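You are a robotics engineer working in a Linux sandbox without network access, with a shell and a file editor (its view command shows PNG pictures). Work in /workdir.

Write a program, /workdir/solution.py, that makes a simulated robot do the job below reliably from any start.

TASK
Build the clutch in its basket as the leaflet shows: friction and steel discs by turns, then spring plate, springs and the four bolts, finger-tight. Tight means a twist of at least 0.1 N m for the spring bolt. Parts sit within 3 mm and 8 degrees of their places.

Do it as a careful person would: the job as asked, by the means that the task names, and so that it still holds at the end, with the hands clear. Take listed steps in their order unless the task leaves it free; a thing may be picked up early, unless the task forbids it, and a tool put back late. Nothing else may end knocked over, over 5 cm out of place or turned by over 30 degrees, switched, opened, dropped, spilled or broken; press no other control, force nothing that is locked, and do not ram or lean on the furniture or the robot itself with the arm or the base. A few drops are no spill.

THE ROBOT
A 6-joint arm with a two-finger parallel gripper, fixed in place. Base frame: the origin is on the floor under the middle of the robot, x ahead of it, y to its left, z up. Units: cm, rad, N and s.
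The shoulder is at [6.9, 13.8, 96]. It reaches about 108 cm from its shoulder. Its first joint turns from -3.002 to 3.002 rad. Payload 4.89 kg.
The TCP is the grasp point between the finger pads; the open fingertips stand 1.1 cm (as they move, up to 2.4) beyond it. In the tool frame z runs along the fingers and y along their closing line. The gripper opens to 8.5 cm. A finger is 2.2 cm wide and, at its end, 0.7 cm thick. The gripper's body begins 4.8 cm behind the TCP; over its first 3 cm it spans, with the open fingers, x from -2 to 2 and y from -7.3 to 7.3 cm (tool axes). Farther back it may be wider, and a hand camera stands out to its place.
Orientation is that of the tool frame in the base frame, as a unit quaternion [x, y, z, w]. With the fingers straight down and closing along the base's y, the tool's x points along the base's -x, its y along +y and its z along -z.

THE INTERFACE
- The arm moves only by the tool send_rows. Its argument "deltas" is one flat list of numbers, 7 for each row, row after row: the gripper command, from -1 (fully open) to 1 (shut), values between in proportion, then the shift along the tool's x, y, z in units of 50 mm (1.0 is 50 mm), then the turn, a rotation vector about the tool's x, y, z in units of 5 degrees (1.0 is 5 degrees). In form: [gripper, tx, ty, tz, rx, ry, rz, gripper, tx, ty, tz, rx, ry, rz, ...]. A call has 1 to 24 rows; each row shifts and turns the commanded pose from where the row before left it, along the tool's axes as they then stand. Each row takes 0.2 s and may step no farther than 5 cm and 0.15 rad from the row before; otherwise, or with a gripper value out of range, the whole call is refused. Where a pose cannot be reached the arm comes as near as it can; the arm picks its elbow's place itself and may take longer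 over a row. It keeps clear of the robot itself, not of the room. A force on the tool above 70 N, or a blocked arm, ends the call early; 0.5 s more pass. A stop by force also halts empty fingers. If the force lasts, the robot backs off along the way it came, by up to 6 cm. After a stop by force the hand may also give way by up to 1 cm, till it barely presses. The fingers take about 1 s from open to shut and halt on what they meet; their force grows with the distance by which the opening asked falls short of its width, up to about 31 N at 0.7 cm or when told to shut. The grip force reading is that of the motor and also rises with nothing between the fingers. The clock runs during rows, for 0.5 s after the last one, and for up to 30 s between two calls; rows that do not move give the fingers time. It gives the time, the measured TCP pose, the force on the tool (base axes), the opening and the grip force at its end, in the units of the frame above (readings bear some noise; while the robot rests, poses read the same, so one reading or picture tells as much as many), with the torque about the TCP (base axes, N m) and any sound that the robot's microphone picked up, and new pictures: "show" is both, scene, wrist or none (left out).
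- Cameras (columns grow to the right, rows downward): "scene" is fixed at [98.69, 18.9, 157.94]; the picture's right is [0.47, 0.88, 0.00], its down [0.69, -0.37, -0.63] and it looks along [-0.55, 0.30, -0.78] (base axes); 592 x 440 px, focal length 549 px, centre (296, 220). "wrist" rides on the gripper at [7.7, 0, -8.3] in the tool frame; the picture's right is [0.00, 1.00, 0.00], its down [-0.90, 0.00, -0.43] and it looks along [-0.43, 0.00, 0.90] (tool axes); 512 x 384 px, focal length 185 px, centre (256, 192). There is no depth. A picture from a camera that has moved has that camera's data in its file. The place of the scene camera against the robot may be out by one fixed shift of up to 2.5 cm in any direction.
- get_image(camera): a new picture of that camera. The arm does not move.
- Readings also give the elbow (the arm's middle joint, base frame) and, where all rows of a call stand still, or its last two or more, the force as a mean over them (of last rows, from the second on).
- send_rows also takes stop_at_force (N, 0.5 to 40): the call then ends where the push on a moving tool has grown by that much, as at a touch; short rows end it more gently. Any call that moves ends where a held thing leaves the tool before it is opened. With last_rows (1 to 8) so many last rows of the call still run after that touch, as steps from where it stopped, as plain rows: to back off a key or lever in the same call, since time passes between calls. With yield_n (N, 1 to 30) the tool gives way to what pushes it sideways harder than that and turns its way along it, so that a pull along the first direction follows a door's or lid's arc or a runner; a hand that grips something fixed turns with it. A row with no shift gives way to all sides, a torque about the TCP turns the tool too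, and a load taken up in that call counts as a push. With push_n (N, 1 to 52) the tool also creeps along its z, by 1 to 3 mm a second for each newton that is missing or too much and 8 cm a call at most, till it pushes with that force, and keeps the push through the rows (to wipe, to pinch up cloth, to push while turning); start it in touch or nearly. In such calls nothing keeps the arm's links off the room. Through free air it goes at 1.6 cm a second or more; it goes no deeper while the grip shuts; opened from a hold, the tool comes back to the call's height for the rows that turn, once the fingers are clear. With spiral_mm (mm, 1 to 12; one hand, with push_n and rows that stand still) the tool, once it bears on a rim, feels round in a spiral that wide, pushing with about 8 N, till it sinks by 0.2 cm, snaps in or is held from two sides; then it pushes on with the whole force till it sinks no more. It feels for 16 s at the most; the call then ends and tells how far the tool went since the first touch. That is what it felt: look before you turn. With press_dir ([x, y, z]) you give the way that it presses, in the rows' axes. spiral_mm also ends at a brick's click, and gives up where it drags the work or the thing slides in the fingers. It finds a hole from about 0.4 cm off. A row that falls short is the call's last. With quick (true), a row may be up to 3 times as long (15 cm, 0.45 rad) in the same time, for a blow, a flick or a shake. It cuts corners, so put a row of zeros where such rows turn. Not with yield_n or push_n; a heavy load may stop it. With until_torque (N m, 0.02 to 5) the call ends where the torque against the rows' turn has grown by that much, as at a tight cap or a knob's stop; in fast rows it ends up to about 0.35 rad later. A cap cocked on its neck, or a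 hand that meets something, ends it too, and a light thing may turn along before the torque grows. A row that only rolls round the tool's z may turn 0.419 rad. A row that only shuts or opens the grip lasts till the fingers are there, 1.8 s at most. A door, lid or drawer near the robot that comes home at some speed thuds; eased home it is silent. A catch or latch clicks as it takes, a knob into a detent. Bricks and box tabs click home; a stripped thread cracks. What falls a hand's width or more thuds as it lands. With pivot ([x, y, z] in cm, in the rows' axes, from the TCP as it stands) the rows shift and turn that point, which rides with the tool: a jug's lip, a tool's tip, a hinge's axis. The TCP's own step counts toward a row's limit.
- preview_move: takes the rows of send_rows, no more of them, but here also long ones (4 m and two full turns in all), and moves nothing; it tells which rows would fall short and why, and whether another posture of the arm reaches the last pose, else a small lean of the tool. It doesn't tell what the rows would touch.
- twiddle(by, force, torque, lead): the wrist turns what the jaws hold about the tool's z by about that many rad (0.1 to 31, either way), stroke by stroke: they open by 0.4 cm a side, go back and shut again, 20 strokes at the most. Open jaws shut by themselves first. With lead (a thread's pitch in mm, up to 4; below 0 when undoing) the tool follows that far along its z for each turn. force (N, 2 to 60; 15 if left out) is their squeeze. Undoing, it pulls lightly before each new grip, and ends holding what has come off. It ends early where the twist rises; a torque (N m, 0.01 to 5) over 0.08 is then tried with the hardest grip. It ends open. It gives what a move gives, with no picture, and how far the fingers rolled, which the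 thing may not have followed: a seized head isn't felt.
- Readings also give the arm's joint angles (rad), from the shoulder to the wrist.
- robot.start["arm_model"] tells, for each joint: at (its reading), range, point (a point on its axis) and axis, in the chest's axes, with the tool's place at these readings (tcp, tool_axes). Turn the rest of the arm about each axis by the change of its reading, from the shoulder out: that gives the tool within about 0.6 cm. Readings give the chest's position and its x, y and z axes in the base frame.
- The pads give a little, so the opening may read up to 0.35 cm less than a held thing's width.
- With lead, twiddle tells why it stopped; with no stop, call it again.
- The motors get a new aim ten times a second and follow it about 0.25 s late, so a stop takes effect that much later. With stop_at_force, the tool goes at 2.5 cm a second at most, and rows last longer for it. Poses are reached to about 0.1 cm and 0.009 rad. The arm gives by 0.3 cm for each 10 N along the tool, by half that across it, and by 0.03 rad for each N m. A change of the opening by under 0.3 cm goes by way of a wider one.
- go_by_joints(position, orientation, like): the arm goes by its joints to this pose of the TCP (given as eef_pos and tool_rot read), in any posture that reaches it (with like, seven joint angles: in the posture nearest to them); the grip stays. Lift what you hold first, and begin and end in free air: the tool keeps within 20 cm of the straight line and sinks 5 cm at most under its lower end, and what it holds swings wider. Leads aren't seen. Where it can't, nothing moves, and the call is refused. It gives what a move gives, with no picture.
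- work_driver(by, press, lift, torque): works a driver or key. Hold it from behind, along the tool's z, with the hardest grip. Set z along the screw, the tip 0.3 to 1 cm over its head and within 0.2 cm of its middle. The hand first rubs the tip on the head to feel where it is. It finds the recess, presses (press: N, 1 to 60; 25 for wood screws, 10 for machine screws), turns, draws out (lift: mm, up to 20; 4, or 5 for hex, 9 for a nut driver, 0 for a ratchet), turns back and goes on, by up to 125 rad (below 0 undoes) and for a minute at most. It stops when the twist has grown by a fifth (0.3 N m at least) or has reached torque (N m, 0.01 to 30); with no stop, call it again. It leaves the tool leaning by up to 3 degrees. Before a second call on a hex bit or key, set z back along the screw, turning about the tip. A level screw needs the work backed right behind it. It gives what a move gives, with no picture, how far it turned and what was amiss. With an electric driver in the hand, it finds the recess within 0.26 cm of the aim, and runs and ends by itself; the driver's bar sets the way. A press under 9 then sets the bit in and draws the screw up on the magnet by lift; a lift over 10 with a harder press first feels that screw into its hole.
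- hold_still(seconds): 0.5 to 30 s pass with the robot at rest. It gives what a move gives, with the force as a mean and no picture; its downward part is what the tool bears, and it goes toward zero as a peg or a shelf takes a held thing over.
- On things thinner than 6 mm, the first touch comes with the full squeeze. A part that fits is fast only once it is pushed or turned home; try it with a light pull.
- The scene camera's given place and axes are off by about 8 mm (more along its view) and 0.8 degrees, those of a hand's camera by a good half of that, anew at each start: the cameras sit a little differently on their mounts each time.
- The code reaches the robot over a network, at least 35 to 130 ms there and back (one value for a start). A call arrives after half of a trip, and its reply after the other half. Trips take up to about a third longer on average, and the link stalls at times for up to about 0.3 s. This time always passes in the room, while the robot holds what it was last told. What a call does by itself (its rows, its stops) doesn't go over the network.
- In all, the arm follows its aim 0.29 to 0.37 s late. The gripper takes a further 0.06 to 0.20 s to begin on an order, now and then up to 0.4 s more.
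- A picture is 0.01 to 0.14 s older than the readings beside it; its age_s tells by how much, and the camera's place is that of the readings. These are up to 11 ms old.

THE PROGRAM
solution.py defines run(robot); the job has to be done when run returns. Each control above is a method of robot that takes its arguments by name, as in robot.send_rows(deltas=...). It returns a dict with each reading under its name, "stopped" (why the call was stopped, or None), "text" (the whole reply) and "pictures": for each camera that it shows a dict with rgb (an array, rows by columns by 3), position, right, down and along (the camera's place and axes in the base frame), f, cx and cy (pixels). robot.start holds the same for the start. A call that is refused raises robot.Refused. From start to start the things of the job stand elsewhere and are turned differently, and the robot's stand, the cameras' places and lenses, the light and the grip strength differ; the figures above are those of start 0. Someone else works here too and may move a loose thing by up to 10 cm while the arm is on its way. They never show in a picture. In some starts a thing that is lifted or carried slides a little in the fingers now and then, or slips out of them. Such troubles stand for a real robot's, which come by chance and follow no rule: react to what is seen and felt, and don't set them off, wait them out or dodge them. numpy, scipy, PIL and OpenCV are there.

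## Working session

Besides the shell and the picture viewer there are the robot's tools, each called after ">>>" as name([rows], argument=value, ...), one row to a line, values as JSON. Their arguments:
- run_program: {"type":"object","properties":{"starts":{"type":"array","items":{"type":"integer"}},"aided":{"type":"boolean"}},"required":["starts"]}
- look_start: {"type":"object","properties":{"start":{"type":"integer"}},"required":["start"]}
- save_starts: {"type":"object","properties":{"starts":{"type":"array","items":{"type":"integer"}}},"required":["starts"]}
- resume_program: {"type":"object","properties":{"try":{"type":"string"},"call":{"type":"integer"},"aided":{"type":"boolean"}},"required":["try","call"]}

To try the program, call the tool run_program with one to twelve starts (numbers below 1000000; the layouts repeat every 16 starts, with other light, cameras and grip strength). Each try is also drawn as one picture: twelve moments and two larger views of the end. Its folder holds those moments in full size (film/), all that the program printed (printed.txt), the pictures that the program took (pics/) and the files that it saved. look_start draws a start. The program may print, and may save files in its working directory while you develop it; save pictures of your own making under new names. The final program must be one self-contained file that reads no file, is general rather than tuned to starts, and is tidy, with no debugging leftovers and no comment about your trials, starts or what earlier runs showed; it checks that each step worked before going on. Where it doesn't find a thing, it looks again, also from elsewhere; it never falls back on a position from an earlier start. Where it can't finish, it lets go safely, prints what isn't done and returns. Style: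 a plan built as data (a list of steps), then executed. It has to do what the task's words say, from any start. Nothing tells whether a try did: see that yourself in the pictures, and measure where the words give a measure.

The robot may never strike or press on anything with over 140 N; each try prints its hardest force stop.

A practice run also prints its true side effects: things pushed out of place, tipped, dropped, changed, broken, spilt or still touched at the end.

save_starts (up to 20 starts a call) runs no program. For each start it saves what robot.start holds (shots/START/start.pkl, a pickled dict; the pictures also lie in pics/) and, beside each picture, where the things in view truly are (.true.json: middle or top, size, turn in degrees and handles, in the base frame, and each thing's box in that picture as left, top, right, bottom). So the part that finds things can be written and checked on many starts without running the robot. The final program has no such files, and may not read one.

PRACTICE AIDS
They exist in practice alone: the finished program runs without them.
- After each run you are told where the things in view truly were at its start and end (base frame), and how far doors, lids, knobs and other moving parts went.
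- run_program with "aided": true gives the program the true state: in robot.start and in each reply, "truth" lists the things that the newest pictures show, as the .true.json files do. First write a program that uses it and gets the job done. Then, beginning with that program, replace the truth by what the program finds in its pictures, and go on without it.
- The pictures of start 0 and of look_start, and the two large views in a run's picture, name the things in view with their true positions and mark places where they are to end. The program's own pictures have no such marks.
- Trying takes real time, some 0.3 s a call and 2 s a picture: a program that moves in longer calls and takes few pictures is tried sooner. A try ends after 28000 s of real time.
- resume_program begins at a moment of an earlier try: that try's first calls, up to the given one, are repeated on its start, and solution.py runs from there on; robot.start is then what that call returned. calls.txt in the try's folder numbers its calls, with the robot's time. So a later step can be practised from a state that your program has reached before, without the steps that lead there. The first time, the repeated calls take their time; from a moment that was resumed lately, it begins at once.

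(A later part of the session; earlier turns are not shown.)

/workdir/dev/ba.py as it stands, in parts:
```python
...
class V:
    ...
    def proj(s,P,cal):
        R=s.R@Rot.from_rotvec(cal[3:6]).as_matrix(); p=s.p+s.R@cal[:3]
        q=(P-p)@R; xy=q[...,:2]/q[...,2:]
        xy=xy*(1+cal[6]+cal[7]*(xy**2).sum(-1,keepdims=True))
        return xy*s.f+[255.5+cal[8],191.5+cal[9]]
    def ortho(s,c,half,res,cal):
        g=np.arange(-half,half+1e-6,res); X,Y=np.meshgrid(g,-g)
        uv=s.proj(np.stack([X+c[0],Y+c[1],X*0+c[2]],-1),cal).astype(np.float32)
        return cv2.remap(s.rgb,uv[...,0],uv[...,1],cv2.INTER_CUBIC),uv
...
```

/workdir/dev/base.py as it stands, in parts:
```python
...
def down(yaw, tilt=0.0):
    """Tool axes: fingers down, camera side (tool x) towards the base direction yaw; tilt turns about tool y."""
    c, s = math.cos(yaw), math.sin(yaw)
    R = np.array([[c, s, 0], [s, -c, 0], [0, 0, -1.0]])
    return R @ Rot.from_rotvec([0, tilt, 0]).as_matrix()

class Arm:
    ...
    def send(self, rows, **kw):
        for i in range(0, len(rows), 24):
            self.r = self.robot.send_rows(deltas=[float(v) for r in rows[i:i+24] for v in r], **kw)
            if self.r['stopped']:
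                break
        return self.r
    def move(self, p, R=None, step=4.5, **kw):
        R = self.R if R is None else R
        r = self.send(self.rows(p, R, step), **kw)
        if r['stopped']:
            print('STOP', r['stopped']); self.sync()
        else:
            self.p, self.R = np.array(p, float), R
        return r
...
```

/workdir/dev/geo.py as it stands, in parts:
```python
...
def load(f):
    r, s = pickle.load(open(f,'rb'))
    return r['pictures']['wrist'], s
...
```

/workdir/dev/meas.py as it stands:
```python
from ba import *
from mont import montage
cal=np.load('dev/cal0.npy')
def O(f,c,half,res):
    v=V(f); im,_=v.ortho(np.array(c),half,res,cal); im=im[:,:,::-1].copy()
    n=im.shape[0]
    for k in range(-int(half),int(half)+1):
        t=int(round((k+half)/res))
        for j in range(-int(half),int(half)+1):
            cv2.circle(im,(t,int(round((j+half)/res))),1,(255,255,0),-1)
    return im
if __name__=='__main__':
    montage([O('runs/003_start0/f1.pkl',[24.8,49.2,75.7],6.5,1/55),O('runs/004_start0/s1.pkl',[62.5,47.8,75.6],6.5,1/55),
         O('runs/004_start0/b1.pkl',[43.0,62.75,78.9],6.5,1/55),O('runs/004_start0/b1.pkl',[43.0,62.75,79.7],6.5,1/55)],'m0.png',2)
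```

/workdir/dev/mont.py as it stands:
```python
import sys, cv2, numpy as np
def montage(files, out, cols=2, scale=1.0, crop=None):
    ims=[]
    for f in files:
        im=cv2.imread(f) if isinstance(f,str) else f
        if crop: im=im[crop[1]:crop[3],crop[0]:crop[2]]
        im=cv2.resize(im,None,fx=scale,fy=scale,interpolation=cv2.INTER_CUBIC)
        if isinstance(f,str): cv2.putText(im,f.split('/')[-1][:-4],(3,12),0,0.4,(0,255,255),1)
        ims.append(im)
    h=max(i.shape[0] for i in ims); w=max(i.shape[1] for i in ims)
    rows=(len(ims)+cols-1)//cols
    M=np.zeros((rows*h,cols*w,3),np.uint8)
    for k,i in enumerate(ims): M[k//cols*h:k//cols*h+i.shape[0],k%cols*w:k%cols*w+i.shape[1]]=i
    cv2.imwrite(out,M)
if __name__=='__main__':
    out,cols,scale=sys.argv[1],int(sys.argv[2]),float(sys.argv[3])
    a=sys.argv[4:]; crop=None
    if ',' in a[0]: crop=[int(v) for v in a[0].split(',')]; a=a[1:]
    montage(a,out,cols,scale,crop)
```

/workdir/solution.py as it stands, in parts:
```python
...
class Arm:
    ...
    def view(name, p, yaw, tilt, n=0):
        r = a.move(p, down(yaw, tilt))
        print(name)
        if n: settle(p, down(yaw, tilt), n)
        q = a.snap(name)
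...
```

View /workdir/m0.png

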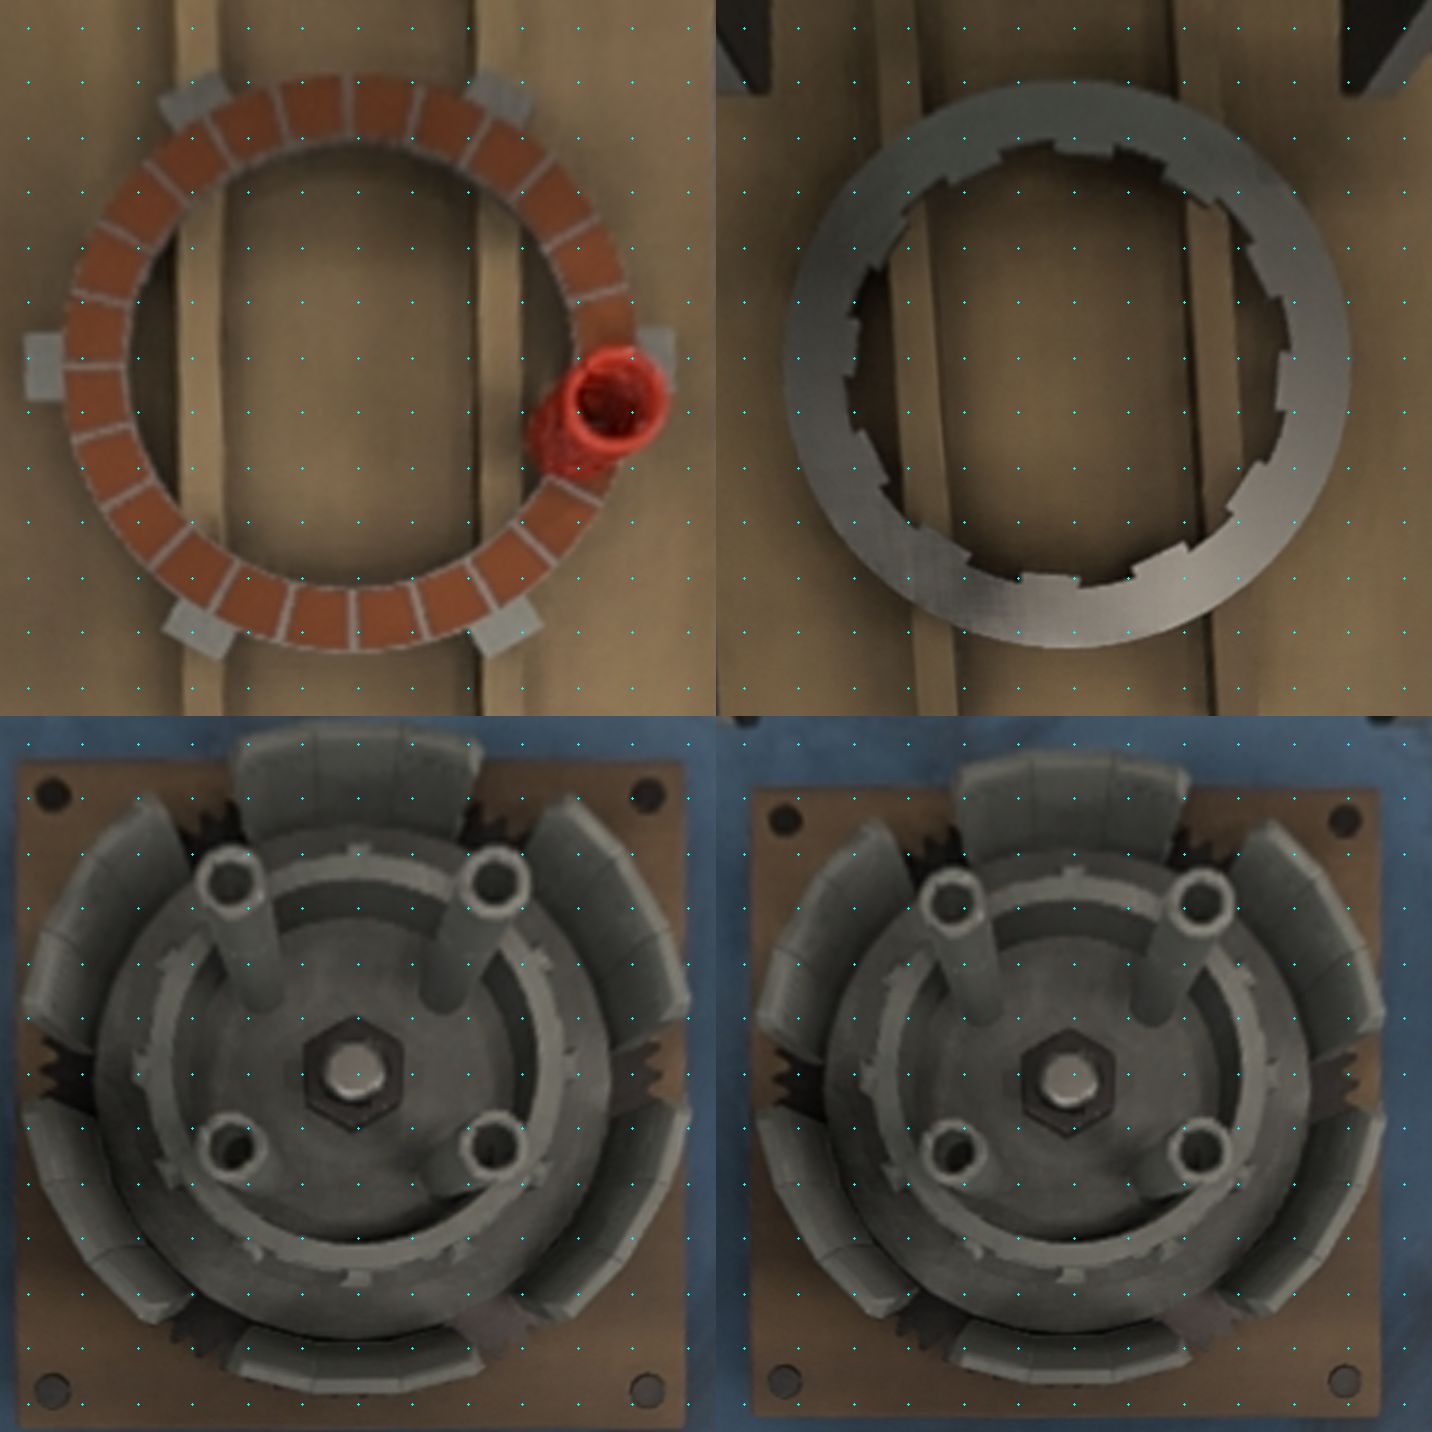

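```bash
cd /workdir; cat > dev/meas2.py <<'EOF'
from meas import *
fs=['runs/005_start0/c%d.pkl'%i for i in (0,1,2,7)]+['runs/004_start0/b1.pkl','runs/004_start0/b2.pkl','runs/003_start0/b3.pkl','runs/003_start0/b2.pkl']
vs=[V(f) for f in fs]
c=np.array([42.98,62.72])
def samp(v,P):
    uv=v.proj(P,cal).astype(np.float32); return cv2.remap(v.rgb.astype(np.float32).mean(2),uv[...,0],uv[...,1],cv2.INTER_CUBIC)
def sweep(name,xy,zs):
    out=[]
    for z in zs:
        P=np.concatenate([xy+c,np.full(xy.shape[:2]+(1,),z)],-1)
        S=np.array([samp(v,P) for v in vs]); S=S/S.mean((1,2),keepdims=True)
        out.append(S.std(0).mean())
    print(name,zs[np.argmin(out)].round(2),np.round(out,3)[::3])
def pol(r0,r1,a=None):
    a=np.arange(0,360,1.) if a is None else a
    r=np.arange(r0,r1,0.03)[:,None]; a=np.radians(a)[None]; return np.stack([r*np.cos(a),r*np.sin(a)],-1)
zs=np.arange(75.5,83,0.05)
ang=np.concatenate([np.arange(-15,15)+90*k for k in range(4)])
sweep('hub',pol(3.15,3.9,ang),np.arange(78,80.5,.05))
sweep('wall',pol(5.2,5.9,np.concatenate([np.arange(-15,15)+30+60*k for k in range(6)])),np.arange(78.5,81,.05))
sweep('post',np.concatenate([pol(0,0.6)+[1.768*i,1.768*j] for i in (-1,1) for j in (-1,1)]),np.arange(81,83,.05))
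sweep('screw',np.concatenate([pol(0,0.6)+[6.35*i,6.35*j] for i in (-1,1) for j in (-1,1)]),np.arange(75.5,77,.05))
sweep('floor',pol(4.4,5.3,np.concatenate([np.arange(-8,8)+60*k for k in range(6)])),np.arange(76,78.5,.05))
sweep('shaft',pol(0,.7),np.arange(77.5,80.5,.05))
def med(z):
    im=np.median([v.ortho(np.r_[c,z],7,1/50,cal)[0] for v in vs],0)[:,:,::-1]
    im=np.clip(im*1.8,0,255).astype(np.uint8).copy()
    for k in range(15):
        for j in range(15): cv2.circle(im,(k*50,j*50),1,(255,255,0),-1)
    return im
montage([med(float(z)) for z in sys.argv[1:]],'m0.png',2)
EOF
python3 dev/meas2.py 77.2 79.1 79.7 82.0
```

```text
hub 79.05 [0.306 0.28  0.25  0.216 0.177 0.137 0.103 0.09  0.106 0.137 0.172 0.204
 0.231 0.254 0.272 0.285 0.294]
wall 79.45 [0.227 0.21  0.193 0.176 0.157 0.13  0.105 0.11  0.145 0.183 0.209 0.222
 0.226 0.226 0.224 0.219 0.216]
post 82.1 [0.301 0.318 0.338 0.359 0.361 0.33  0.259 0.183 0.232 0.322 0.372 0.388
 0.375 0.357]
screw 75.85 [0.117 0.117 0.114 0.119 0.143 0.171 0.191 0.204 0.209 0.215]
floor 77.5 [0.228 0.227 0.226 0.225 0.224 0.224 0.224 0.225 0.225 0.223 0.222 0.224
 0.229 0.238 0.248 0.26  0.27 ]
shaft 78.35 [0.335 0.286 0.235 0.191 0.146 0.11  0.102 0.124 0.155 0.187 0.216 0.242
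 0.267 0.293 0.319 0.341 0.349 0.336 0.317 0.298]
```

View /workdir/m0.png

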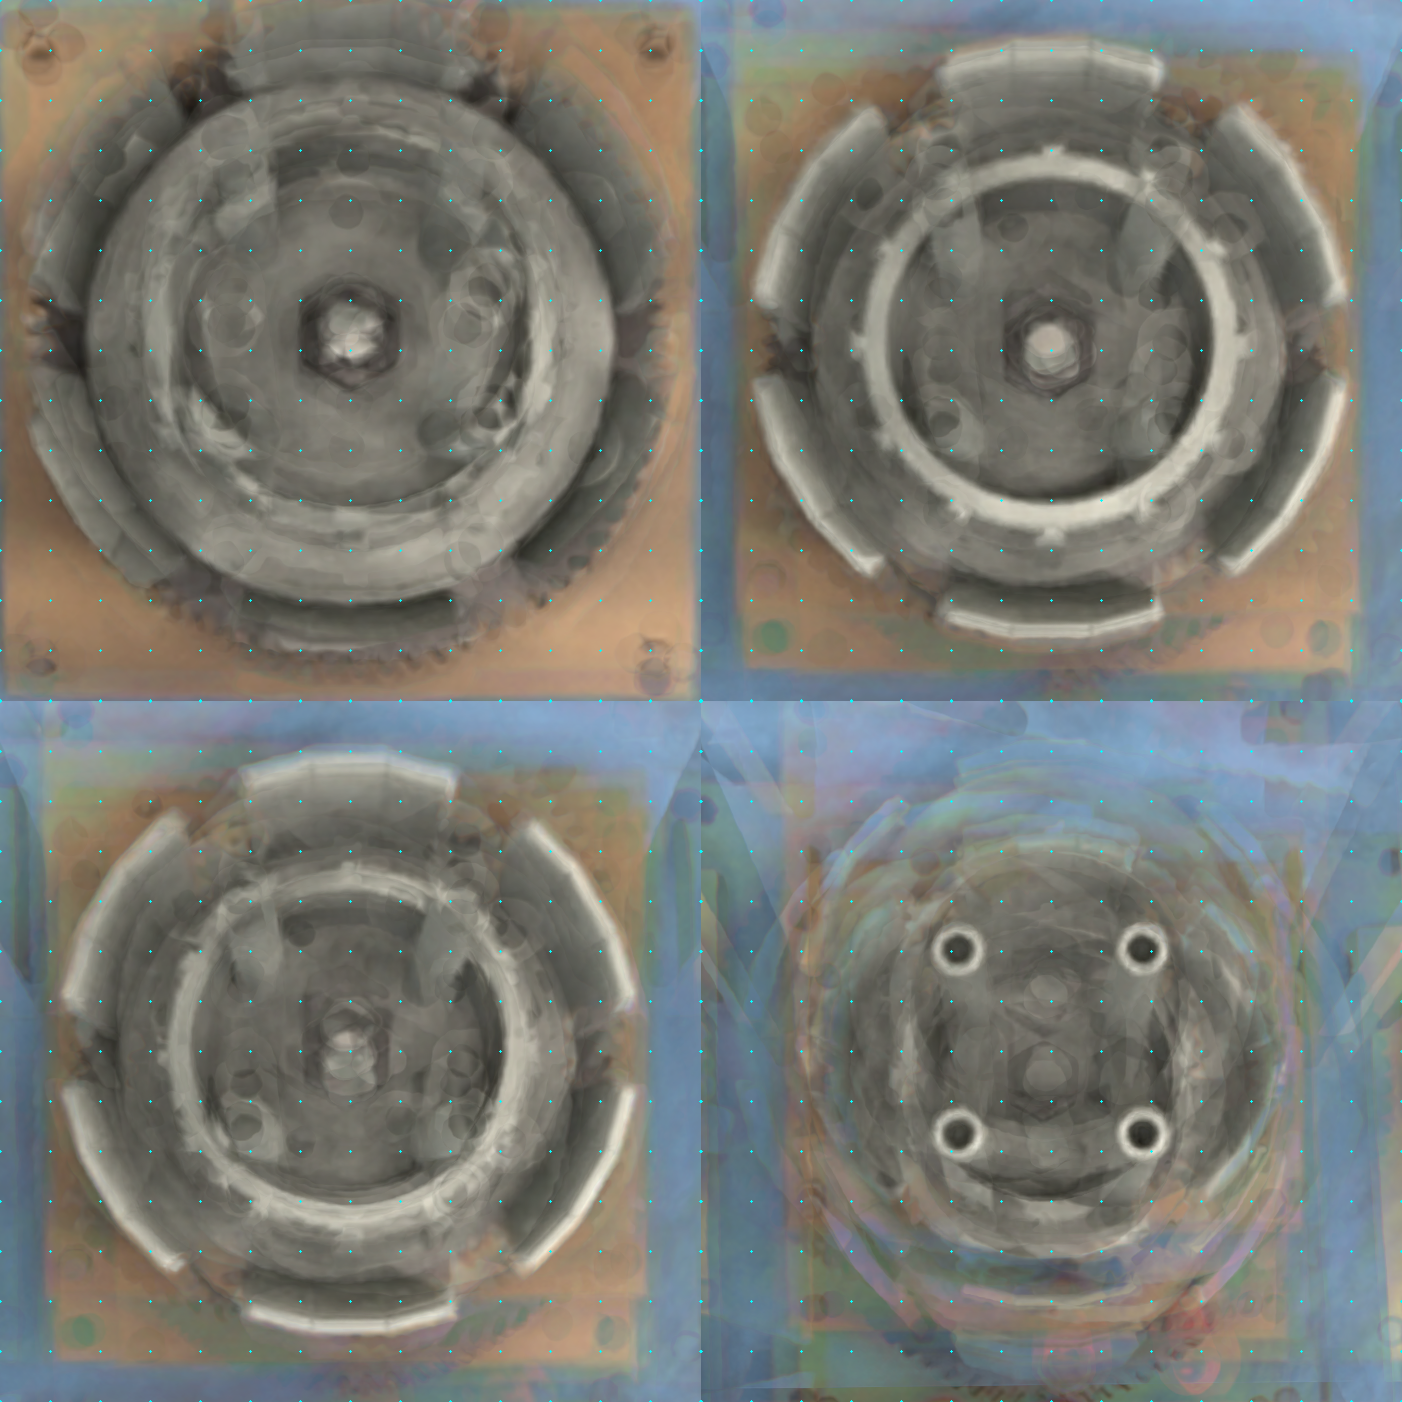

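```bash
cd /workdir; cat dev/base.py > solution.py; cat >> solution.py <<'EOF'
def run(robot):
    a = Arm(robot)
    pi = math.pi
    a.move([45, 50, 90], down(1.5*pi))
    a.move([43, 62, 85], down(1.5*pi))
    log = []
    def rec(tag):
        print(tag, a.r['eef_pos'], a.r['tool_rot'], a.r['joint angles'])
    rec('start')
    for k in range(3):
        a.send([[a.g, 0, 0, 0, 0, 0, 0]]); rec('zero')
    for k in range(14):
        a.send([[a.g, 0.03/5, 0, 0, 0, 0, 0]]); rec('x+')
    for k in range(14):
        a.send([[a.g, -0.03/5, 0, 0, 0, 0, 0]]); rec('x-')
    for k in range(10):
        a.send([[a.g, 0, 0, 0, 0, 0, 0.002/math.radians(5)]]); rec('rz')
    for k in range(10):
        a.send([[a.g, 0, 0, 0, 0.002/math.radians(5), 0, 0]]); rec('rx')
    for k in range(5):
        a.send([[a.g, 0, 0, -1/5, 0, 0, 0], [a.g, 0, 0, 1/5, 0, 0, 0]]); rec('updown')
    for k in range(5):
        a.send([[a.g, 1/5, 0, 0, 0, 0, 0], [a.g, -1/5, 0, 0, 0, 0, 0]]); rec('side')
    for k in range(4):
        a.send([[a.g, 1/5, 0, 0, 0, 0, 0]] + [[a.g, -0.2/5, 0, 0, 0, 0, 0]]*5+ [[a.g, 0, 0, 0, 0, 0, 0]]*3); rec('slow')
EOF
```

```text
(no output)
```

>>> run_program(starts=[0])

```text
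start 0: the program ran to its end; ended at 72 s after 67 calls; force stops 0; side effects: none; picture: runs/006_start0/film.png
truly, at the start (base frame, cm): friction disc middle [24.8, 49.2, 75.5], turned 0.0 degrees; toothed steel disc middle [62.5, 47.8, 75.5], turned 10.0 degrees; friction disc middle [10.4, 49.1, 75.5], turned 22.0 degrees; toothed steel disc middle [76.8, 48.6, 75.5], turned 24.0 degrees; friction disc middle [24.7, 63.6, 75.5], turned 44.0 degrees; toothed steel disc middle [61.6, 62.1, 75.5], turned 38.0 degrees; friction disc middle [10.3, 63.5, 75.5], turned 66.0 degrees; spring plate middle [72.2, 65.7, 76.4], turned -76.0 degrees; clutch spring middle [28.8, 47.8, 76.9], turned 132.0 degrees; clutch spring middle [43.6, 52.1, 75.2], turned -164.0 degrees; clutch spring middle [45.3, 47.9, 77.1], turned 0.0 degrees; clutch spring middle [47.1, 52.1, 75.2], turned 164.0 degrees; spring bolt middle [36.1, 42.9, 75.8], turned 0.0 degrees; spring bolt middle [33.0, 38.6, 75.1], turned 26.0 degrees; spring bolt middle [45.3, 42.9, 75.8], turned 0.0 degrees; spring bolt middle [49.9, 42.9, 75.8], turned 0.0 degrees
truly, at the end (base frame, cm): friction disc middle [24.8, 49.2, 75.5], turned 0.0 degrees; toothed steel disc middle [62.5, 47.8, 75.5], turned 10.0 degrees; friction disc middle [10.4, 49.1, 75.5], turned 22.0 degrees; toothed steel disc middle [76.8, 48.6, 75.5], turned 24.0 degrees; friction disc middle [24.7, 63.6, 75.5], turned 44.0 degrees; toothed steel disc middle [61.6, 62.1, 75.5], turned 38.0 degrees; friction disc middle [10.3, 63.5, 75.5], turned 66.0 degrees; spring plate middle [72.2, 65.7, 76.4], turned -76.0 degrees; clutch spring middle [28.8, 47.8, 76.9], turned 132.0 degrees; clutch spring middle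 [43.6, 52.1, 75.2], turned -164.0 degrees; clutch spring middle [45.3, 47.9, 77.1], turned 0.0 degrees; clutch spring middle [47.1, 52.1, 75.2], turned 164.0 degrees; spring bolt middle [36.1, 42.9, 75.8], turned 0.0 degrees; spring bolt middle [33.0, 38.6, 75.1], turned 26.0 degrees; spring bolt middle [45.3, 42.9, 75.8], turned 0.0 degrees; spring bolt middle [49.9, 42.9, 75.8], turned 0.0 degrees
, 0.691, 0.0, 1.403, 2.093, 1.569, -0.703]
rx [42.86, 62.03, 84.9] [-0.7, 0.714, 0.001, -0.001] [0.848, 0.689, 0.0, 1.407, 2.094, 1.569, -0.703]
rx [42.96, 62.0, 84.91] [-0.7, 0.714, 0.001, -0.001] [0.846, 0.689, 0.0, 1.407, 2.094, 1.569, -0.705]
rx [42.95, 62.0, 84.91] [-0.7, 0.714, -0.004, 0.0] [0.85, 0.689, 0.0, 1.407, 2.098, 1.578, -0.702]
rx [42.95, 62.01, 84.91] [-0.7, 0.714, -0.004, 0.0] [0.85, 0.689, 0.0, 1.407, 2.098, 1.578, -0.702]
rx [42.97, 62.09, 84.91] [-0.7, 0.714, -0.004, 0.0] [0.85, 0.691, 0.0, 1.403, 2.096, 1.578, -0.702]
rx [42.93, 61.98, 85.03] [-0.7, 0.714, -0.002, 0.005] [0.848, 0.684, 0.0, 1.415, 2.108, 1.576, -0.703]
rx [42.92, 61.98, 85.0] [-0.7, 0.714, -0.002, 0.005] [0.848, 0.684, 0.0, 1.415, 2.108, 1.576, -0.703]
rx [42.92, 62.0, 84.9] [-0.7, 0.714, -0.007, 0.005] [0.852, 0.686, 0.0, 1.417, 2.114, 1.585, -0.7]
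rx [42.92, 61.99, 84.9] [-0.7, 0.714, -0.007, 0.005] [0.852, 0.686, 0.0, 1.417, 2.114, 1.585, -0.7]
rx [42.92, 61.99, 84.9] [-0.7, 0.714, -0.007, 0.005] [0.852, 0.686, 0.0, 1.417, 2.114, 1.585, -0.7]
updown [43.0, 61.94, 84.93] [-0.7, 0.714, -0.007, 0.005] [0.85, 0.686, 0.0, 1.417, 2.112, 1.585, -0.702]
updown [43.0, 61.91, 85.07] [-0.7, 0.714, -0.007, 0.005] [0.85, 0.684, 0.0, 1.415, 2.11, 1.585, -0.702]
updown [42.91, 61.95, 84.89] [-0.7, 0.714, -0.007, 0.005] [0.852, 0.686, 0.0, 1.417, 2.114, 1.585, -0.7]
updown [42.9, 61.84, 84.94] [-0.7, 0.714, -0.006, 0.006] [0.85, 0.682, 0.0, 1.421, 2.115, 1.585, -0.702]
updown [42.88, 61.85, 84.89] [-0.7, 0.714, -0.007, 0.005] [0.85, 0.684, 0.0, 1.422, 2.117, 1.585, -0.702]
side [42.81, 61.92, 84.89] [-0.7, 0.714, -0.007, 0.005] [0.852, 0.684, 0.0, 1.421, 2.115, 1.585, -0.7]
side [42.92, 61.93, 84.9] [-0.7, 0.714, -0.007, 0.005] [0.852, 0.686, 0.0, 1.417, 2.114, 1.585, -0.7]
side [42.88, 61.92, 84.93] [-0.7, 0.714, -0.007, 0.005] [0.852, 0.684, 0.0, 1.419, 2.114, 1.585, -0.7]
side [42.89, 61.97, 84.85] [-0.7, 0.714, -0.007, 0.005] [0.852, 0.686, 0.0, 1.417, 2.114, 1.585, -0.7]
side [42.9, 62.0, 84.99] [-0.7, 0.714, -0.007, 0.005] [0.852, 0.686, 0.0, 1.415, 2.11, 1.585, -0.7]
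slow [42.96, 62.09, 84.91] [-0.7, 0.714, -0.007, 0.005] [0.852, 0.688, 0.0, 1.412, 2.112, 1.585, -0.7]
slow [42.94, 62.03, 84.97] [-0.7, 0.714, -0.007, 0.005] [0.852, 0.686, 0.0, 1.414, 2.112, 1.585, -0.7]
slow [42.93, 61.99, 84.93] [-0.7, 0.714, -0.007, 0.005] [0.852, 0.686, 0.0, 1.417, 2.114, 1.585, -0.7]
slow [42.81, 62.14, 84.95] [-0.7, 0.714, -0.007, 0.005] [0.853, 0.688, 0.0, 1.414, 2.112, 1.585, -0.698]
```

```bash
cd /workdir; cat runs/006_start0/printed.txt | tr -d '[],'
```

```text
start 42.74 61.67 84.76 -0.706 0.708 -0.001 -0.002 0.846 0.684 0.0 1.419 2.098 1.573 -0.723
zero 42.71 61.79 84.81 -0.707 0.708 0.001 -0.001 0.846 0.684 0.0 1.419 2.101 1.571 -0.723
zero 42.71 61.78 84.82 -0.707 0.708 0.001 -0.001 0.846 0.684 0.0 1.419 2.101 1.569 -0.723
zero 42.71 61.78 84.82 -0.707 0.708 0.001 -0.001 0.846 0.684 0.0 1.419 2.101 1.569 -0.723
x+ 42.75 61.85 84.79 -0.707 0.708 0.001 -0.001 0.846 0.686 0.0 1.415 2.1 1.569 -0.723
x+ 42.86 61.82 84.91 -0.707 0.708 0.001 -0.001 0.845 0.686 0.0 1.415 2.098 1.569 -0.723
x+ 42.85 61.83 84.9 -0.707 0.708 0.001 -0.001 0.846 0.686 0.0 1.415 2.098 1.569 -0.723
x+ 42.85 61.83 84.9 -0.707 0.708 0.001 -0.001 0.846 0.686 0.0 1.415 2.098 1.569 -0.723
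x+ 42.96 61.83 84.89 -0.707 0.708 0.001 -0.001 0.845 0.688 0.0 1.41 2.096 1.569 -0.724
x+ 42.96 61.84 84.9 -0.707 0.708 0.001 -0.001 0.845 0.688 0.0 1.41 2.096 1.569 -0.724
x+ 42.94 61.76 84.92 -0.707 0.708 0.001 -0.001 0.845 0.686 0.0 1.414 2.098 1.569 -0.724
x+ 42.88 61.69 84.9 -0.707 0.708 0.001 -0.001 0.845 0.682 0.0 1.419 2.1 1.569 -0.724
x+ 42.93 61.77 84.91 -0.707 0.708 0.001 -0.001 0.845 0.686 0.0 1.414 2.098 1.569 -0.724
x+ 42.8 61.75 84.92 -0.707 0.708 0.001 -0.001 0.845 0.682 0.0 1.419 2.1 1.569 -0.724
x+ 42.9 61.7 84.91 -0.707 0.708 0.001 -0.001 0.845 0.682 0.0 1.417 2.1 1.569 -0.724
x+ 42.89 61.7 84.91 -0.707 0.708 0.001 -0.001 0.845 0.682 0.0 1.417 2.1 1.569 -0.724
x+ 42.89 61.7 84.91 -0.707 0.708 0.001 -0.001 0.845 0.682 0.0 1.417 2.1 1.569 -0.724
x+ 42.89 61.71 84.92 -0.707 0.708 0.001 -0.001 0.845 0.682 0.0 1.417 2.1 1.569 -0.724
x- 42.89 61.71 84.92 -0.707 0.708 0.001 -0.001 0.845 0.682 0.0 1.417 2.1 1.569 -0.724
x- 42.89 61.7 84.92 -0.707 0.708 0.001 -0.001 0.845 0.682 0.0 1.417 2.1 1.569 -0.724
x- 42.89 61.7 84.91 -0.707 0.708 0.001 -0.001 0.845 0.682 0.0 1.417 2.1 1.569 -0.724
x- 42.89 61.71 84.92 -0.707 0.708 0.001 -0.001 0.845 0.682 0.0 1.417 2.1 1.569 -0.724
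x- 42.93 61.76 84.93 -0.707 0.708 0.001 -0.001 0.845 0.686 0.0 1.414 2.098 1.569 -0.724
x- 43.01 61.72 85.01 -0.707 0.708 0.001 -0.001 0.843 0.684 0.0 1.414 2.096 1.569 -0.726
x- 42.92 61.78 84.91 -0.707 0.708 0.001 -0.001 0.845 0.686 0.0 1.414 2.098 1.571 -0.724
x- 42.93 61.77 84.92 -0.707 0.708 0.001 -0.001 0.845 0.686 0.0 1.414 2.098 1.569 -0.724
x- 42.93 61.77 84.92 -0.707 0.708 0.001 -0.001 0.845 0.686 0.0 1.414 2.098 1.569 -0.724
x- 42.82 61.83 84.92 -0.707 0.708 0.001 -0.001 0.846 0.686 0.0 1.414 2.098 1.569 -0.723
x- 42.89 61.9 85.03 -0.707 0.708 0.001 -0.001 0.846 0.686 0.0 1.41 2.094 1.569 -0.723
x- 42.89 61.9 85.03 -0.707 0.708 0.001 -0.001 0.846 0.686 0.0 1.41 2.094 1.569 -0.723
x- 42.79 61.96 85.03 -0.707 0.708 0.001 -0.001 0.848 0.686 0.0 1.41 2.094 1.571 -0.721
x- 42.83 62.06 85.0 -0.707 0.708 0.001 -0.001 0.848 0.688 0.0 1.407 2.093 1.569 -0.721
rz 42.84 62.06 85.01 -0.707 0.708 0.001 -0.001 0.848 0.688 0.0 1.407 2.093 1.569 -0.721
rz 42.93 62.0 85.04 -0.707 0.708 0.001 -0.001 0.846 0.688 0.0 1.407 2.093 1.569 -0.723
rz 42.92 62.0 85.03 -0.707 0.708 0.001 -0.001 0.846 0.688 0.0 1.407 2.093 1.569 -0.723
rz 42.92 61.99 84.92 -0.707 0.708 0.001 -0.001 0.846 0.689 0.0 1.407 2.094 1.569 -0.723
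rz 42.92 61.99 84.92 -0.703 0.711 0.001 -0.001 0.846 0.689 0.0 1.407 2.094 1.569 -0.714
rz 42.92 61.99 84.91 -0.703 0.711 0.001 -0.001 0.846 0.689 0.0 1.407 2.094 1.569 -0.714
rz 42.92 61.99 84.91 -0.703 0.711 0.001 -0.001 0.846 0.689 0.0 1.407 2.094 1.569 -0.714
rz 42.92 61.99 84.91 -0.703 0.711 0.001 -0.001 0.846 0.689 0.0 1.407 2.094 1.569 -0.714
rz 42.92 61.99 84.91 -0.703 0.711 0.001 -0.001 0.846 0.689 0.0 1.407 2.094 1.569 -0.714
rz 42.9 62.13 84.91 -0.7 0.714 0.001 -0.001 0.848 0.691 0.0 1.403 2.093 1.569 -0.703
rx 42.86 62.03 84.9 -0.7 0.714 0.001 -0.001 0.848 0.689 0.0 1.407 2.094 1.569 -0.703
rx 42.96 62.0 84.91 -0.7 0.714 0.001 -0.001 0.846 0.689 0.0 1.407 2.094 1.569 -0.705
rx 42.95 62.0 84.91 -0.7 0.714 -0.004 0.0 0.85 0.689 0.0 1.407 2.098 1.578 -0.702
rx 42.95 62.01 84.91 -0.7 0.714 -0.004 0.0 0.85 0.689 0.0 1.407 2.098 1.578 -0.702
rx 42.97 62.09 84.91 -0.7 0.714 -0.004 0.0 0.85 0.691 0.0 1.403 2.096 1.578 -0.702
rx 42.93 61.98 85.03 -0.7 0.714 -0.002 0.005 0.848 0.684 0.0 1.415 2.108 1.576 -0.703
rx 42.92 61.98 85.0 -0.7 0.714 -0.002 0.005 0.848 0.684 0.0 1.415 2.108 1.576 -0.703
rx 42.92 62.0 84.9 -0.7 0.714 -0.007 0.005 0.852 0.686 0.0 1.417 2.114 1.585 -0.7
rx 42.92 61.99 84.9 -0.7 0.714 -0.007 0.005 0.852 0.686 0.0 1.417 2.114 1.585 -0.7
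rx 42.92 61.99 84.9 -0.7 0.714 -0.007 0.005 0.852 0.686 0.0 1.417 2.114 1.585 -0.7
updown 43.0 61.94 84.93 -0.7 0.714 -0.007 0.005 0.85 0.686 0.0 1.417 2.112 1.585 -0.702
updown 43.0 61.91 85.07 -0.7 0.714 -0.007 0.005 0.85 0.684 0.0 1.415 2.11 1.585 -0.702
updown 42.91 61.95 84.89 -0.7 0.714 -0.007 0.005 0.852 0.686 0.0 1.417 2.114 1.585 -0.7
updown 42.9 61.84 84.94 -0.7 0.714 -0.006 0.006 0.85 0.682 0.0 1.421 2.115 1.585 -0.702
updown 42.88 61.85 84.89 -0.7 0.714 -0.007 0.005 0.85 0.684 0.0 1.422 2.117 1.585 -0.702
side 42.81 61.92 84.89 -0.7 0.714 -0.007 0.005 0.852 0.684 0.0 1.421 2.115 1.585 -0.7
side 42.92 61.93 84.9 -0.7 0.714 -0.007 0.005 0.852 0.686 0.0 1.417 2.114 1.585 -0.7
side 42.88 61.92 84.93 -0.7 0.714 -0.007 0.005 0.852 0.684 0.0 1.419 2.114 1.585 -0.7
side 42.89 61.97 84.85 -0.7 0.714 -0.007 0.005 0.852 0.686 0.0 1.417 2.114 1.585 -0.7
side 42.9 62.0 84.99 -0.7 0.714 -0.007 0.005 0.852 0.686 0.0 1.415 2.11 1.585 -0.7
slow 42.96 62.09 84.91 -0.7 0.714 -0.007 0.005 0.852 0.688 0.0 1.412 2.112 1.585 -0.7
slow 42.94 62.03 84.97 -0.7 0.714 -0.007 0.005 0.852 0.686 0.0 1.414 2.112 1.585 -0.7
slow 42.93 61.99 84.93 -0.7 0.714 -0.007 0.005 0.852 0.686 0.0 1.417 2.114 1.585 -0.7
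slow 42.81 62.14 84.95 -0.7 0.714 -0.007 0.005 0.853 0.688 0.0 1.414 2.112 1.585 -0.698
```

```bash
mkdir -p /workdir/src; cd /workdir; cat > src/10_core.py <<'EOF'
import math

import cv2
import numpy as np
from scipy.optimize import least_squares
from scipy.spatial.transform import Rotation

PI = math.pi
UP = np.array([0.0, 0.0, 1.0])


class Trouble(Exception):
    """A step did not go as planned."""


# ---------------------------------------------------------------- geometry

def unit(v):
    v = np.asarray(v, float)
    return v / (np.linalg.norm(v, axis=-1, keepdims=True) + 1e-12)


def norm(v):
    return float(np.linalg.norm(v))


def wrap(angle, period=2 * PI):
    return (angle + period / 2) % period - period / 2


def heading(angle):
    """Level unit vector(s) at the given angle(s) from the x axis."""
    angle = np.asarray(angle, float)
    return np.stack([np.cos(angle), np.sin(angle), np.zeros_like(angle)], -1)


def bearing(v):
    return math.atan2(v[1], v[0])


def turn(rotvec):
    return cv2.Rodrigues(np.asarray(rotvec, float))[0]


def rotvec_of(matrix):
    return Rotation.from_matrix(matrix).as_rotvec()


def swing(a, b):
    """Rotation vector of the shortest turn from direction a to direction b."""
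    axis = np.cross(a, b)
    if norm(axis) < 1e-9:
        return np.zeros(3) if a @ b > 0 else PI * unit(np.cross(a, [0.6, 0.8, 0.0]))
    return unit(axis) * math.atan2(norm(axis), a @ b)


class Pose:
    """A rigid transform: position p and axes R (as columns)."""

    def __init__(self, p=(0, 0, 0), R=None):
        self.p = np.array(p, float)
        self.R = np.eye(3) if R is None else np.array(R, float)

    def __call__(self, points):
        return np.asarray(points, float) @ self.R.T + self.p

    def __matmul__(self, other):
        return Pose(self(other.p), self.R @ other.R)

    def inv(self):
        return Pose(-self.p @ self.R, self.R.T)

    def moved(self, shift):
        return Pose(self.p + shift, self.R)

    def raised(self, dz):
        return self.moved(dz * UP)

    def at_height(self, z):
        return self.raised(z - self.p[2])

    def nudged(self, x):
        """Shifted by x[:3] and turned about its own origin by x[3:6], both in outer axes."""
        return Pose(self.p + x[:3], turn(x[3:6]) @ self.R)

    def spun(self, angle):
        return Pose(self.p, self.R @ turn(angle * UP))

    @property
    def axis(self):
        return self.R[:, 2]

    @property
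    def yaw(self):
        return bearing((turn(swing(self.axis, UP)) @ self.R)[:, 0])

    @property
    def tilt(self):
        return math.acos(np.clip(self.R[2, 2], -1, 1))


def level(p, yaw=0.0):
    return Pose(p, turn(yaw * UP))


def fingers_down(yaw, lean=0.0):
    """Tool axes with the camera towards yaw; a positive lean lifts the camera's side."""
    c, s = math.cos(yaw), math.sin(yaw)
    return np.array([[c, s, 0], [s, -c, 0], [0, 0, -1.0]]) @ turn([0, lean, 0])


def tip_reach(width):
    """How far the fingertips stand beyond the TCP at an opening."""
    return math.sqrt(5.72 ** 2 - (width / 2 - 0.6) ** 2) - 3.29


# ---------------------------------------------------------------- pictures

class View:
    """One picture with the camera's reported pose; `fix` corrects that pose."""

    def __init__(self, picture, fix=None, width=None):
        self.rgb = np.asarray(picture["rgb"], np.float32)
        axes = np.array([picture["right"], picture["down"], picture["along"]], float).T
        self.given = Pose(picture["position"], Rotation.from_matrix(axes).as_matrix())
        self.f = float(picture["f"])
        self.centre = np.array([picture["cx"] - 0.5, picture["cy"] - 0.5])
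        self.fix = fix or Pose()
        self.width = width
        self.free = np.ones(self.rgb.shape[:2], np.uint8)
        self.tool = None

    @property
    def pose(self):
        return self.given @ self.fix

    def project(self, points, pose=None):
        pose = pose or self.pose
        q = (np.asarray(points, float) - pose.p) @ pose.R
        return self.centre + self.f * q[..., :2] / np.maximum(q[..., 2:], 0.5)

    def rays(self, pixels):
        xy = (np.asarray(pixels, float) - self.centre) / self.f
        return unit(np.concatenate([xy, np.ones_like(xy[..., :1])], -1) @ self.pose.R.T)

    def on_plane(self, pixels, z):
        rays, eye = self.rays(pixels), self.pose.p
        return eye + rays * (z - eye[2]) / np.minimum(rays[..., 2:], -1e-3)

    def sample(self, image, pixels, mode=cv2.INTER_LINEAR):
        pixels = np.clip(pixels, -1000, 2000).astype(np.float32)
        flat = pixels.reshape(-1, pixels.shape[-2], 2)
        values = cv2.remap(image, flat[..., 0], flat[..., 1], mode)
        return values.reshape(pixels.shape[:-1] + image.shape[2:])

    def sees(self, pixels):
        return self.sample(self.free, pixels, cv2.INTER_NEAREST) > 0


class Grid:
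    """A square level raster; rows run along y, columns along x."""

    def __init__(self, centre, half, step):
        self.step, self.n = step, 2 * int(half / step) + 1
        self.origin = np.asarray(centre[:2], float) - (self.n // 2) * step

    def points(self, z):
        ticks = np.arange(self.n) * self.step
        x, y = np.meshgrid(self.origin[0] + ticks, self.origin[1] + ticks)
        return np.stack([x, y, np.full_like(x, z)], -1)

    def cell(self, points):
        return (np.asarray(points)[..., :2] - self.origin) / self.step

    def point(self, column, row, z):
        return np.array([*(self.origin + self.step * np.array([column, row])), z])

    def rectify(self, view, z, image=None):
        """The picture laid on the plane at height z, and where it is valid."""
        pixels = view.project(self.points(z))
        return view.sample(view.rgb if image is None else image, pixels), view.sees(pixels)


def chroma(rgb):
    """Red over green and green over blue as logarithms: free of brightness."""
    logs = np.log(np.maximum(rgb, 0) + 6.0)
    return logs[..., 0] - logs[..., 1], logs[..., 1] - logs[..., 2]
EOF
cat > dev/t_scene.py <<'EOF'
import sys, json, pickle, time
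exec(open('src/10_core.py').read())
def ring_scores(view, grid, z):
    rgb, seen = grid.rectify(view, z)
    a, b = chroma(cv2.GaussianBlur(rgb, (0, 0), 0.2 / grid.step))
    pad = int(7 / grid.step) + 1
    def shifted(img, r, t):
        dx, dy = np.rint(r * heading(t)[:2] / grid.step).astype(int) + pad
        return img[dy:dy + grid.n, dx:dx + grid.n]
    out = []
    for feat in (a, -np.hypot(a, b)):
        img = np.pad(np.where(seen, feat, np.nan), pad, constant_values=np.nan)
        c = np.array([np.minimum(shifted(img, 4.62, t) - shifted(img, 3.3, t), shifted(img, 4.62, t) - shifted(img, 6.0, t)) for t in np.arange(24) * PI / 12])
        out.append(np.clip(np.nan_to_num(c), -0.1, 0.2).mean(0) / 0.2)
    return out
def peaks(score, grid, z, least, apart, most):
    score = score.copy(); out = []
    for _ in range(most):
        r, c = np.unravel_index(score.argmax(), score.shape)
        if score[r, c] < least: break
        out.append((float(score[r, c]), grid.point(c, r, z)))
        cv2.circle(score, (int(c), int(r)), int(apart / grid.step), -1, -1)
    return out
for s in range(16):
    d = pickle.load(open(f'shots/{s}/start.pkl', 'rb')); v = View(d['pictures']['scene'])
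    T = json.load(open(f'shots/{s}/pics/000_scene.true.json'))['things']
    t0=time.time()
    g = Grid(v.on_plane(v.centre, 75.5), 70, 0.3)
    for sc, nm in zip(ring_scores(v, g, 75.6), ('friction', 'steel')):
        print(s, nm, [(round(q, 2), round(min(norm(p[:2] - t['centre'][:2]) for t in T if nm in t['name']), 1)) for q, p in peaks(sc, g, 75.6, 0.1, 5, 6)], round(time.time()-t0,2))
EOF
python3 dev/t_scene.py
```

```text
0 friction [(0.97, 2.8), (0.95, 2.6), (0.91, 3.1), (0.81, 2.5), (0.19, 37.0), (0.19, 41.2)] 0.37
0 steel [(1.0, 1.8), (1.0, 2.2), (1.0, 1.9), (0.2, 54.9), (0.2, 31.5), (0.17, 55.0)] 0.37
1 friction [(0.97, 0.3), (0.96, 0.4), (0.93, 0.4), (0.92, 0.3), (0.24, 25.1), (0.22, 14.4)] 0.23
1 steel [(1.0, 0.3), (1.0, 0.2), (0.78, 0.3), (0.21, 14.9), (0.2, 64.4), (0.17, 13.7)] 0.23
2 friction [(0.9, 2.2), (0.89, 1.7), (0.88, 1.8), (0.79, 2.0), (0.23, 7.3), (0.22, 14.3)] 0.21
2 steel [(1.0, 0.7), (1.0, 0.2), (0.66, 0.7), (0.19, 84.2), (0.18, 90.5), (0.17, 34.0)] 0.21
3 friction [(1.0, 0.3), (0.98, 0.4), (0.97, 0.2), (0.97, 0.2), (0.18, 32.1), (0.18, 34.9)] 0.23
3 steel [(0.98, 0.4), (0.95, 0.4), (0.74, 0.5), (0.19, 22.8), (0.18, 65.4), (0.17, 26.6)] 0.23
4 friction [(0.97, 1.7), (0.97, 1.9), (0.97, 2.1), (0.97, 2.0), (0.17, 32.3), (0.16, 7.2)] 0.24
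4 steel [(0.98, 2.3), (0.97, 2.0), (0.93, 2.2), (0.2, 15.2), (0.19, 65.0), (0.18, 63.5)] 0.24
5 friction [(1.0, 1.5), (1.0, 1.3), (0.98, 1.3), (0.87, 1.6), (0.17, 50.5), (0.16, 46.8)] 0.19
5 steel [(0.69, 1.2), (0.69, 0.9), (0.51, 1.1), (0.2, 55.2), (0.18, 32.5), (0.18, 62.8)] 0.19
6 friction [(1.0, 1.5), (1.0, 1.4), (0.95, 1.7), (0.95, 1.8), (0.22, 28.5), (0.2, 51.9)] 0.24
6 steel [(0.97, 3.0), (0.88, 3.4), (0.85, 2.8), (0.21, 64.2), (0.18, 67.5), (0.18, 24.3)] 0.24
7 friction [(0.9, 1.0), (0.85, 0.7), (0.84, 1.0), (0.74, 0.7), (0.19, 22.0), (0.17, 30.1)] 0.24
7 steel [(1.0, 1.4), (1.0, 0.9), (0.75, 1.2), (0.27, 22.0), (0.21, 13.6), (0.2, 54.4)] 0.24
8 friction [(0.96, 1.8), (0.95, 1.7), (0.94, 1.8), (0.93, 1.9), (0.29, 9.2), (0.26, 22.4)] 0.24
8 steel [(0.97, 1.2), (0.97, 1.5), (0.87, 1.7), (0.28, 15.1), (0.25, 31.1), (0.23, 52.8)] 0.24
9 friction [(0.91, 5.6), (0.89, 6.3), (0.89, 5.4), (0.87, 6.4), (0.3, 16.2), (0.18, 24.5)] 0.33
9 steel [(0.99, 3.2), (0.99, 3.7), (0.58, 3.8), (0.23, 70.5), (0.21, 26.1), (0.18, 29.3)] 0.33
10 friction [(0.9, 3.9), (0.9, 3.6), (0.72, 3.2), (0.52, 3.7), (0.21, 20.4), (0.2, 7.7)] 0.28
10 steel [(0.98, 2.8), (0.96, 3.0), (0.67, 3.4), (0.26, 17.1), (0.23, 24.7), (0.2, 65.8)] 0.28
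11 friction [(0.96, 3.4), (0.96, 4.0), (0.94, 3.4), (0.93, 3.6), (0.21, 16.3), (0.18, 42.8)] 0.3
11 steel [(1.0, 2.7), (0.91, 2.4), (0.83, 2.4), (0.26, 66.6), (0.2, 18.0), (0.19, 11.8)] 0.3
12 friction [(0.98, 2.8), (0.97, 2.4), (0.97, 1.9), (0.91, 2.2), (0.19, 36.8), (0.17, 26.2)] 0.29
12 steel [(0.82, 3.4), (0.68, 3.6), (0.55, 3.3), (0.23, 65.3), (0.18, 23.1), (0.18, 8.5)] 0.3
13 friction [(0.9, 4.9), (0.84, 5.1), (0.81, 4.4), (0.8, 4.6), (0.19, 25.8), (0.19, 13.5)] 0.23
13 steel [(1.0, 2.0), (0.99, 2.6), (0.99, 2.8), (0.19, 27.1), (0.17, 35.6), (0.14, 88.4)] 0.24
14 friction [(0.93, 1.7), (0.91, 1.9), (0.91, 1.4), (0.87, 1.9), (0.22, 9.1), (0.17, 10.8)] 0.27
14 steel [(1.0, 2.1), (1.0, 2.1), (0.76, 2.5), (0.2, 64.4), (0.18, 64.3), (0.15, 58.7)] 0.27
15 friction [(0.86, 3.9), (0.85, 4.0), (0.82, 4.6), (0.82, 4.7), (0.24, 14.5), (0.15, 27.7)] 0.23
15 steel [(0.97, 2.3), (0.96, 2.0), (0.93, 1.6), (0.19, 61.0), (0.18, 68.2), (0.18, 17.9)] 0.23
```

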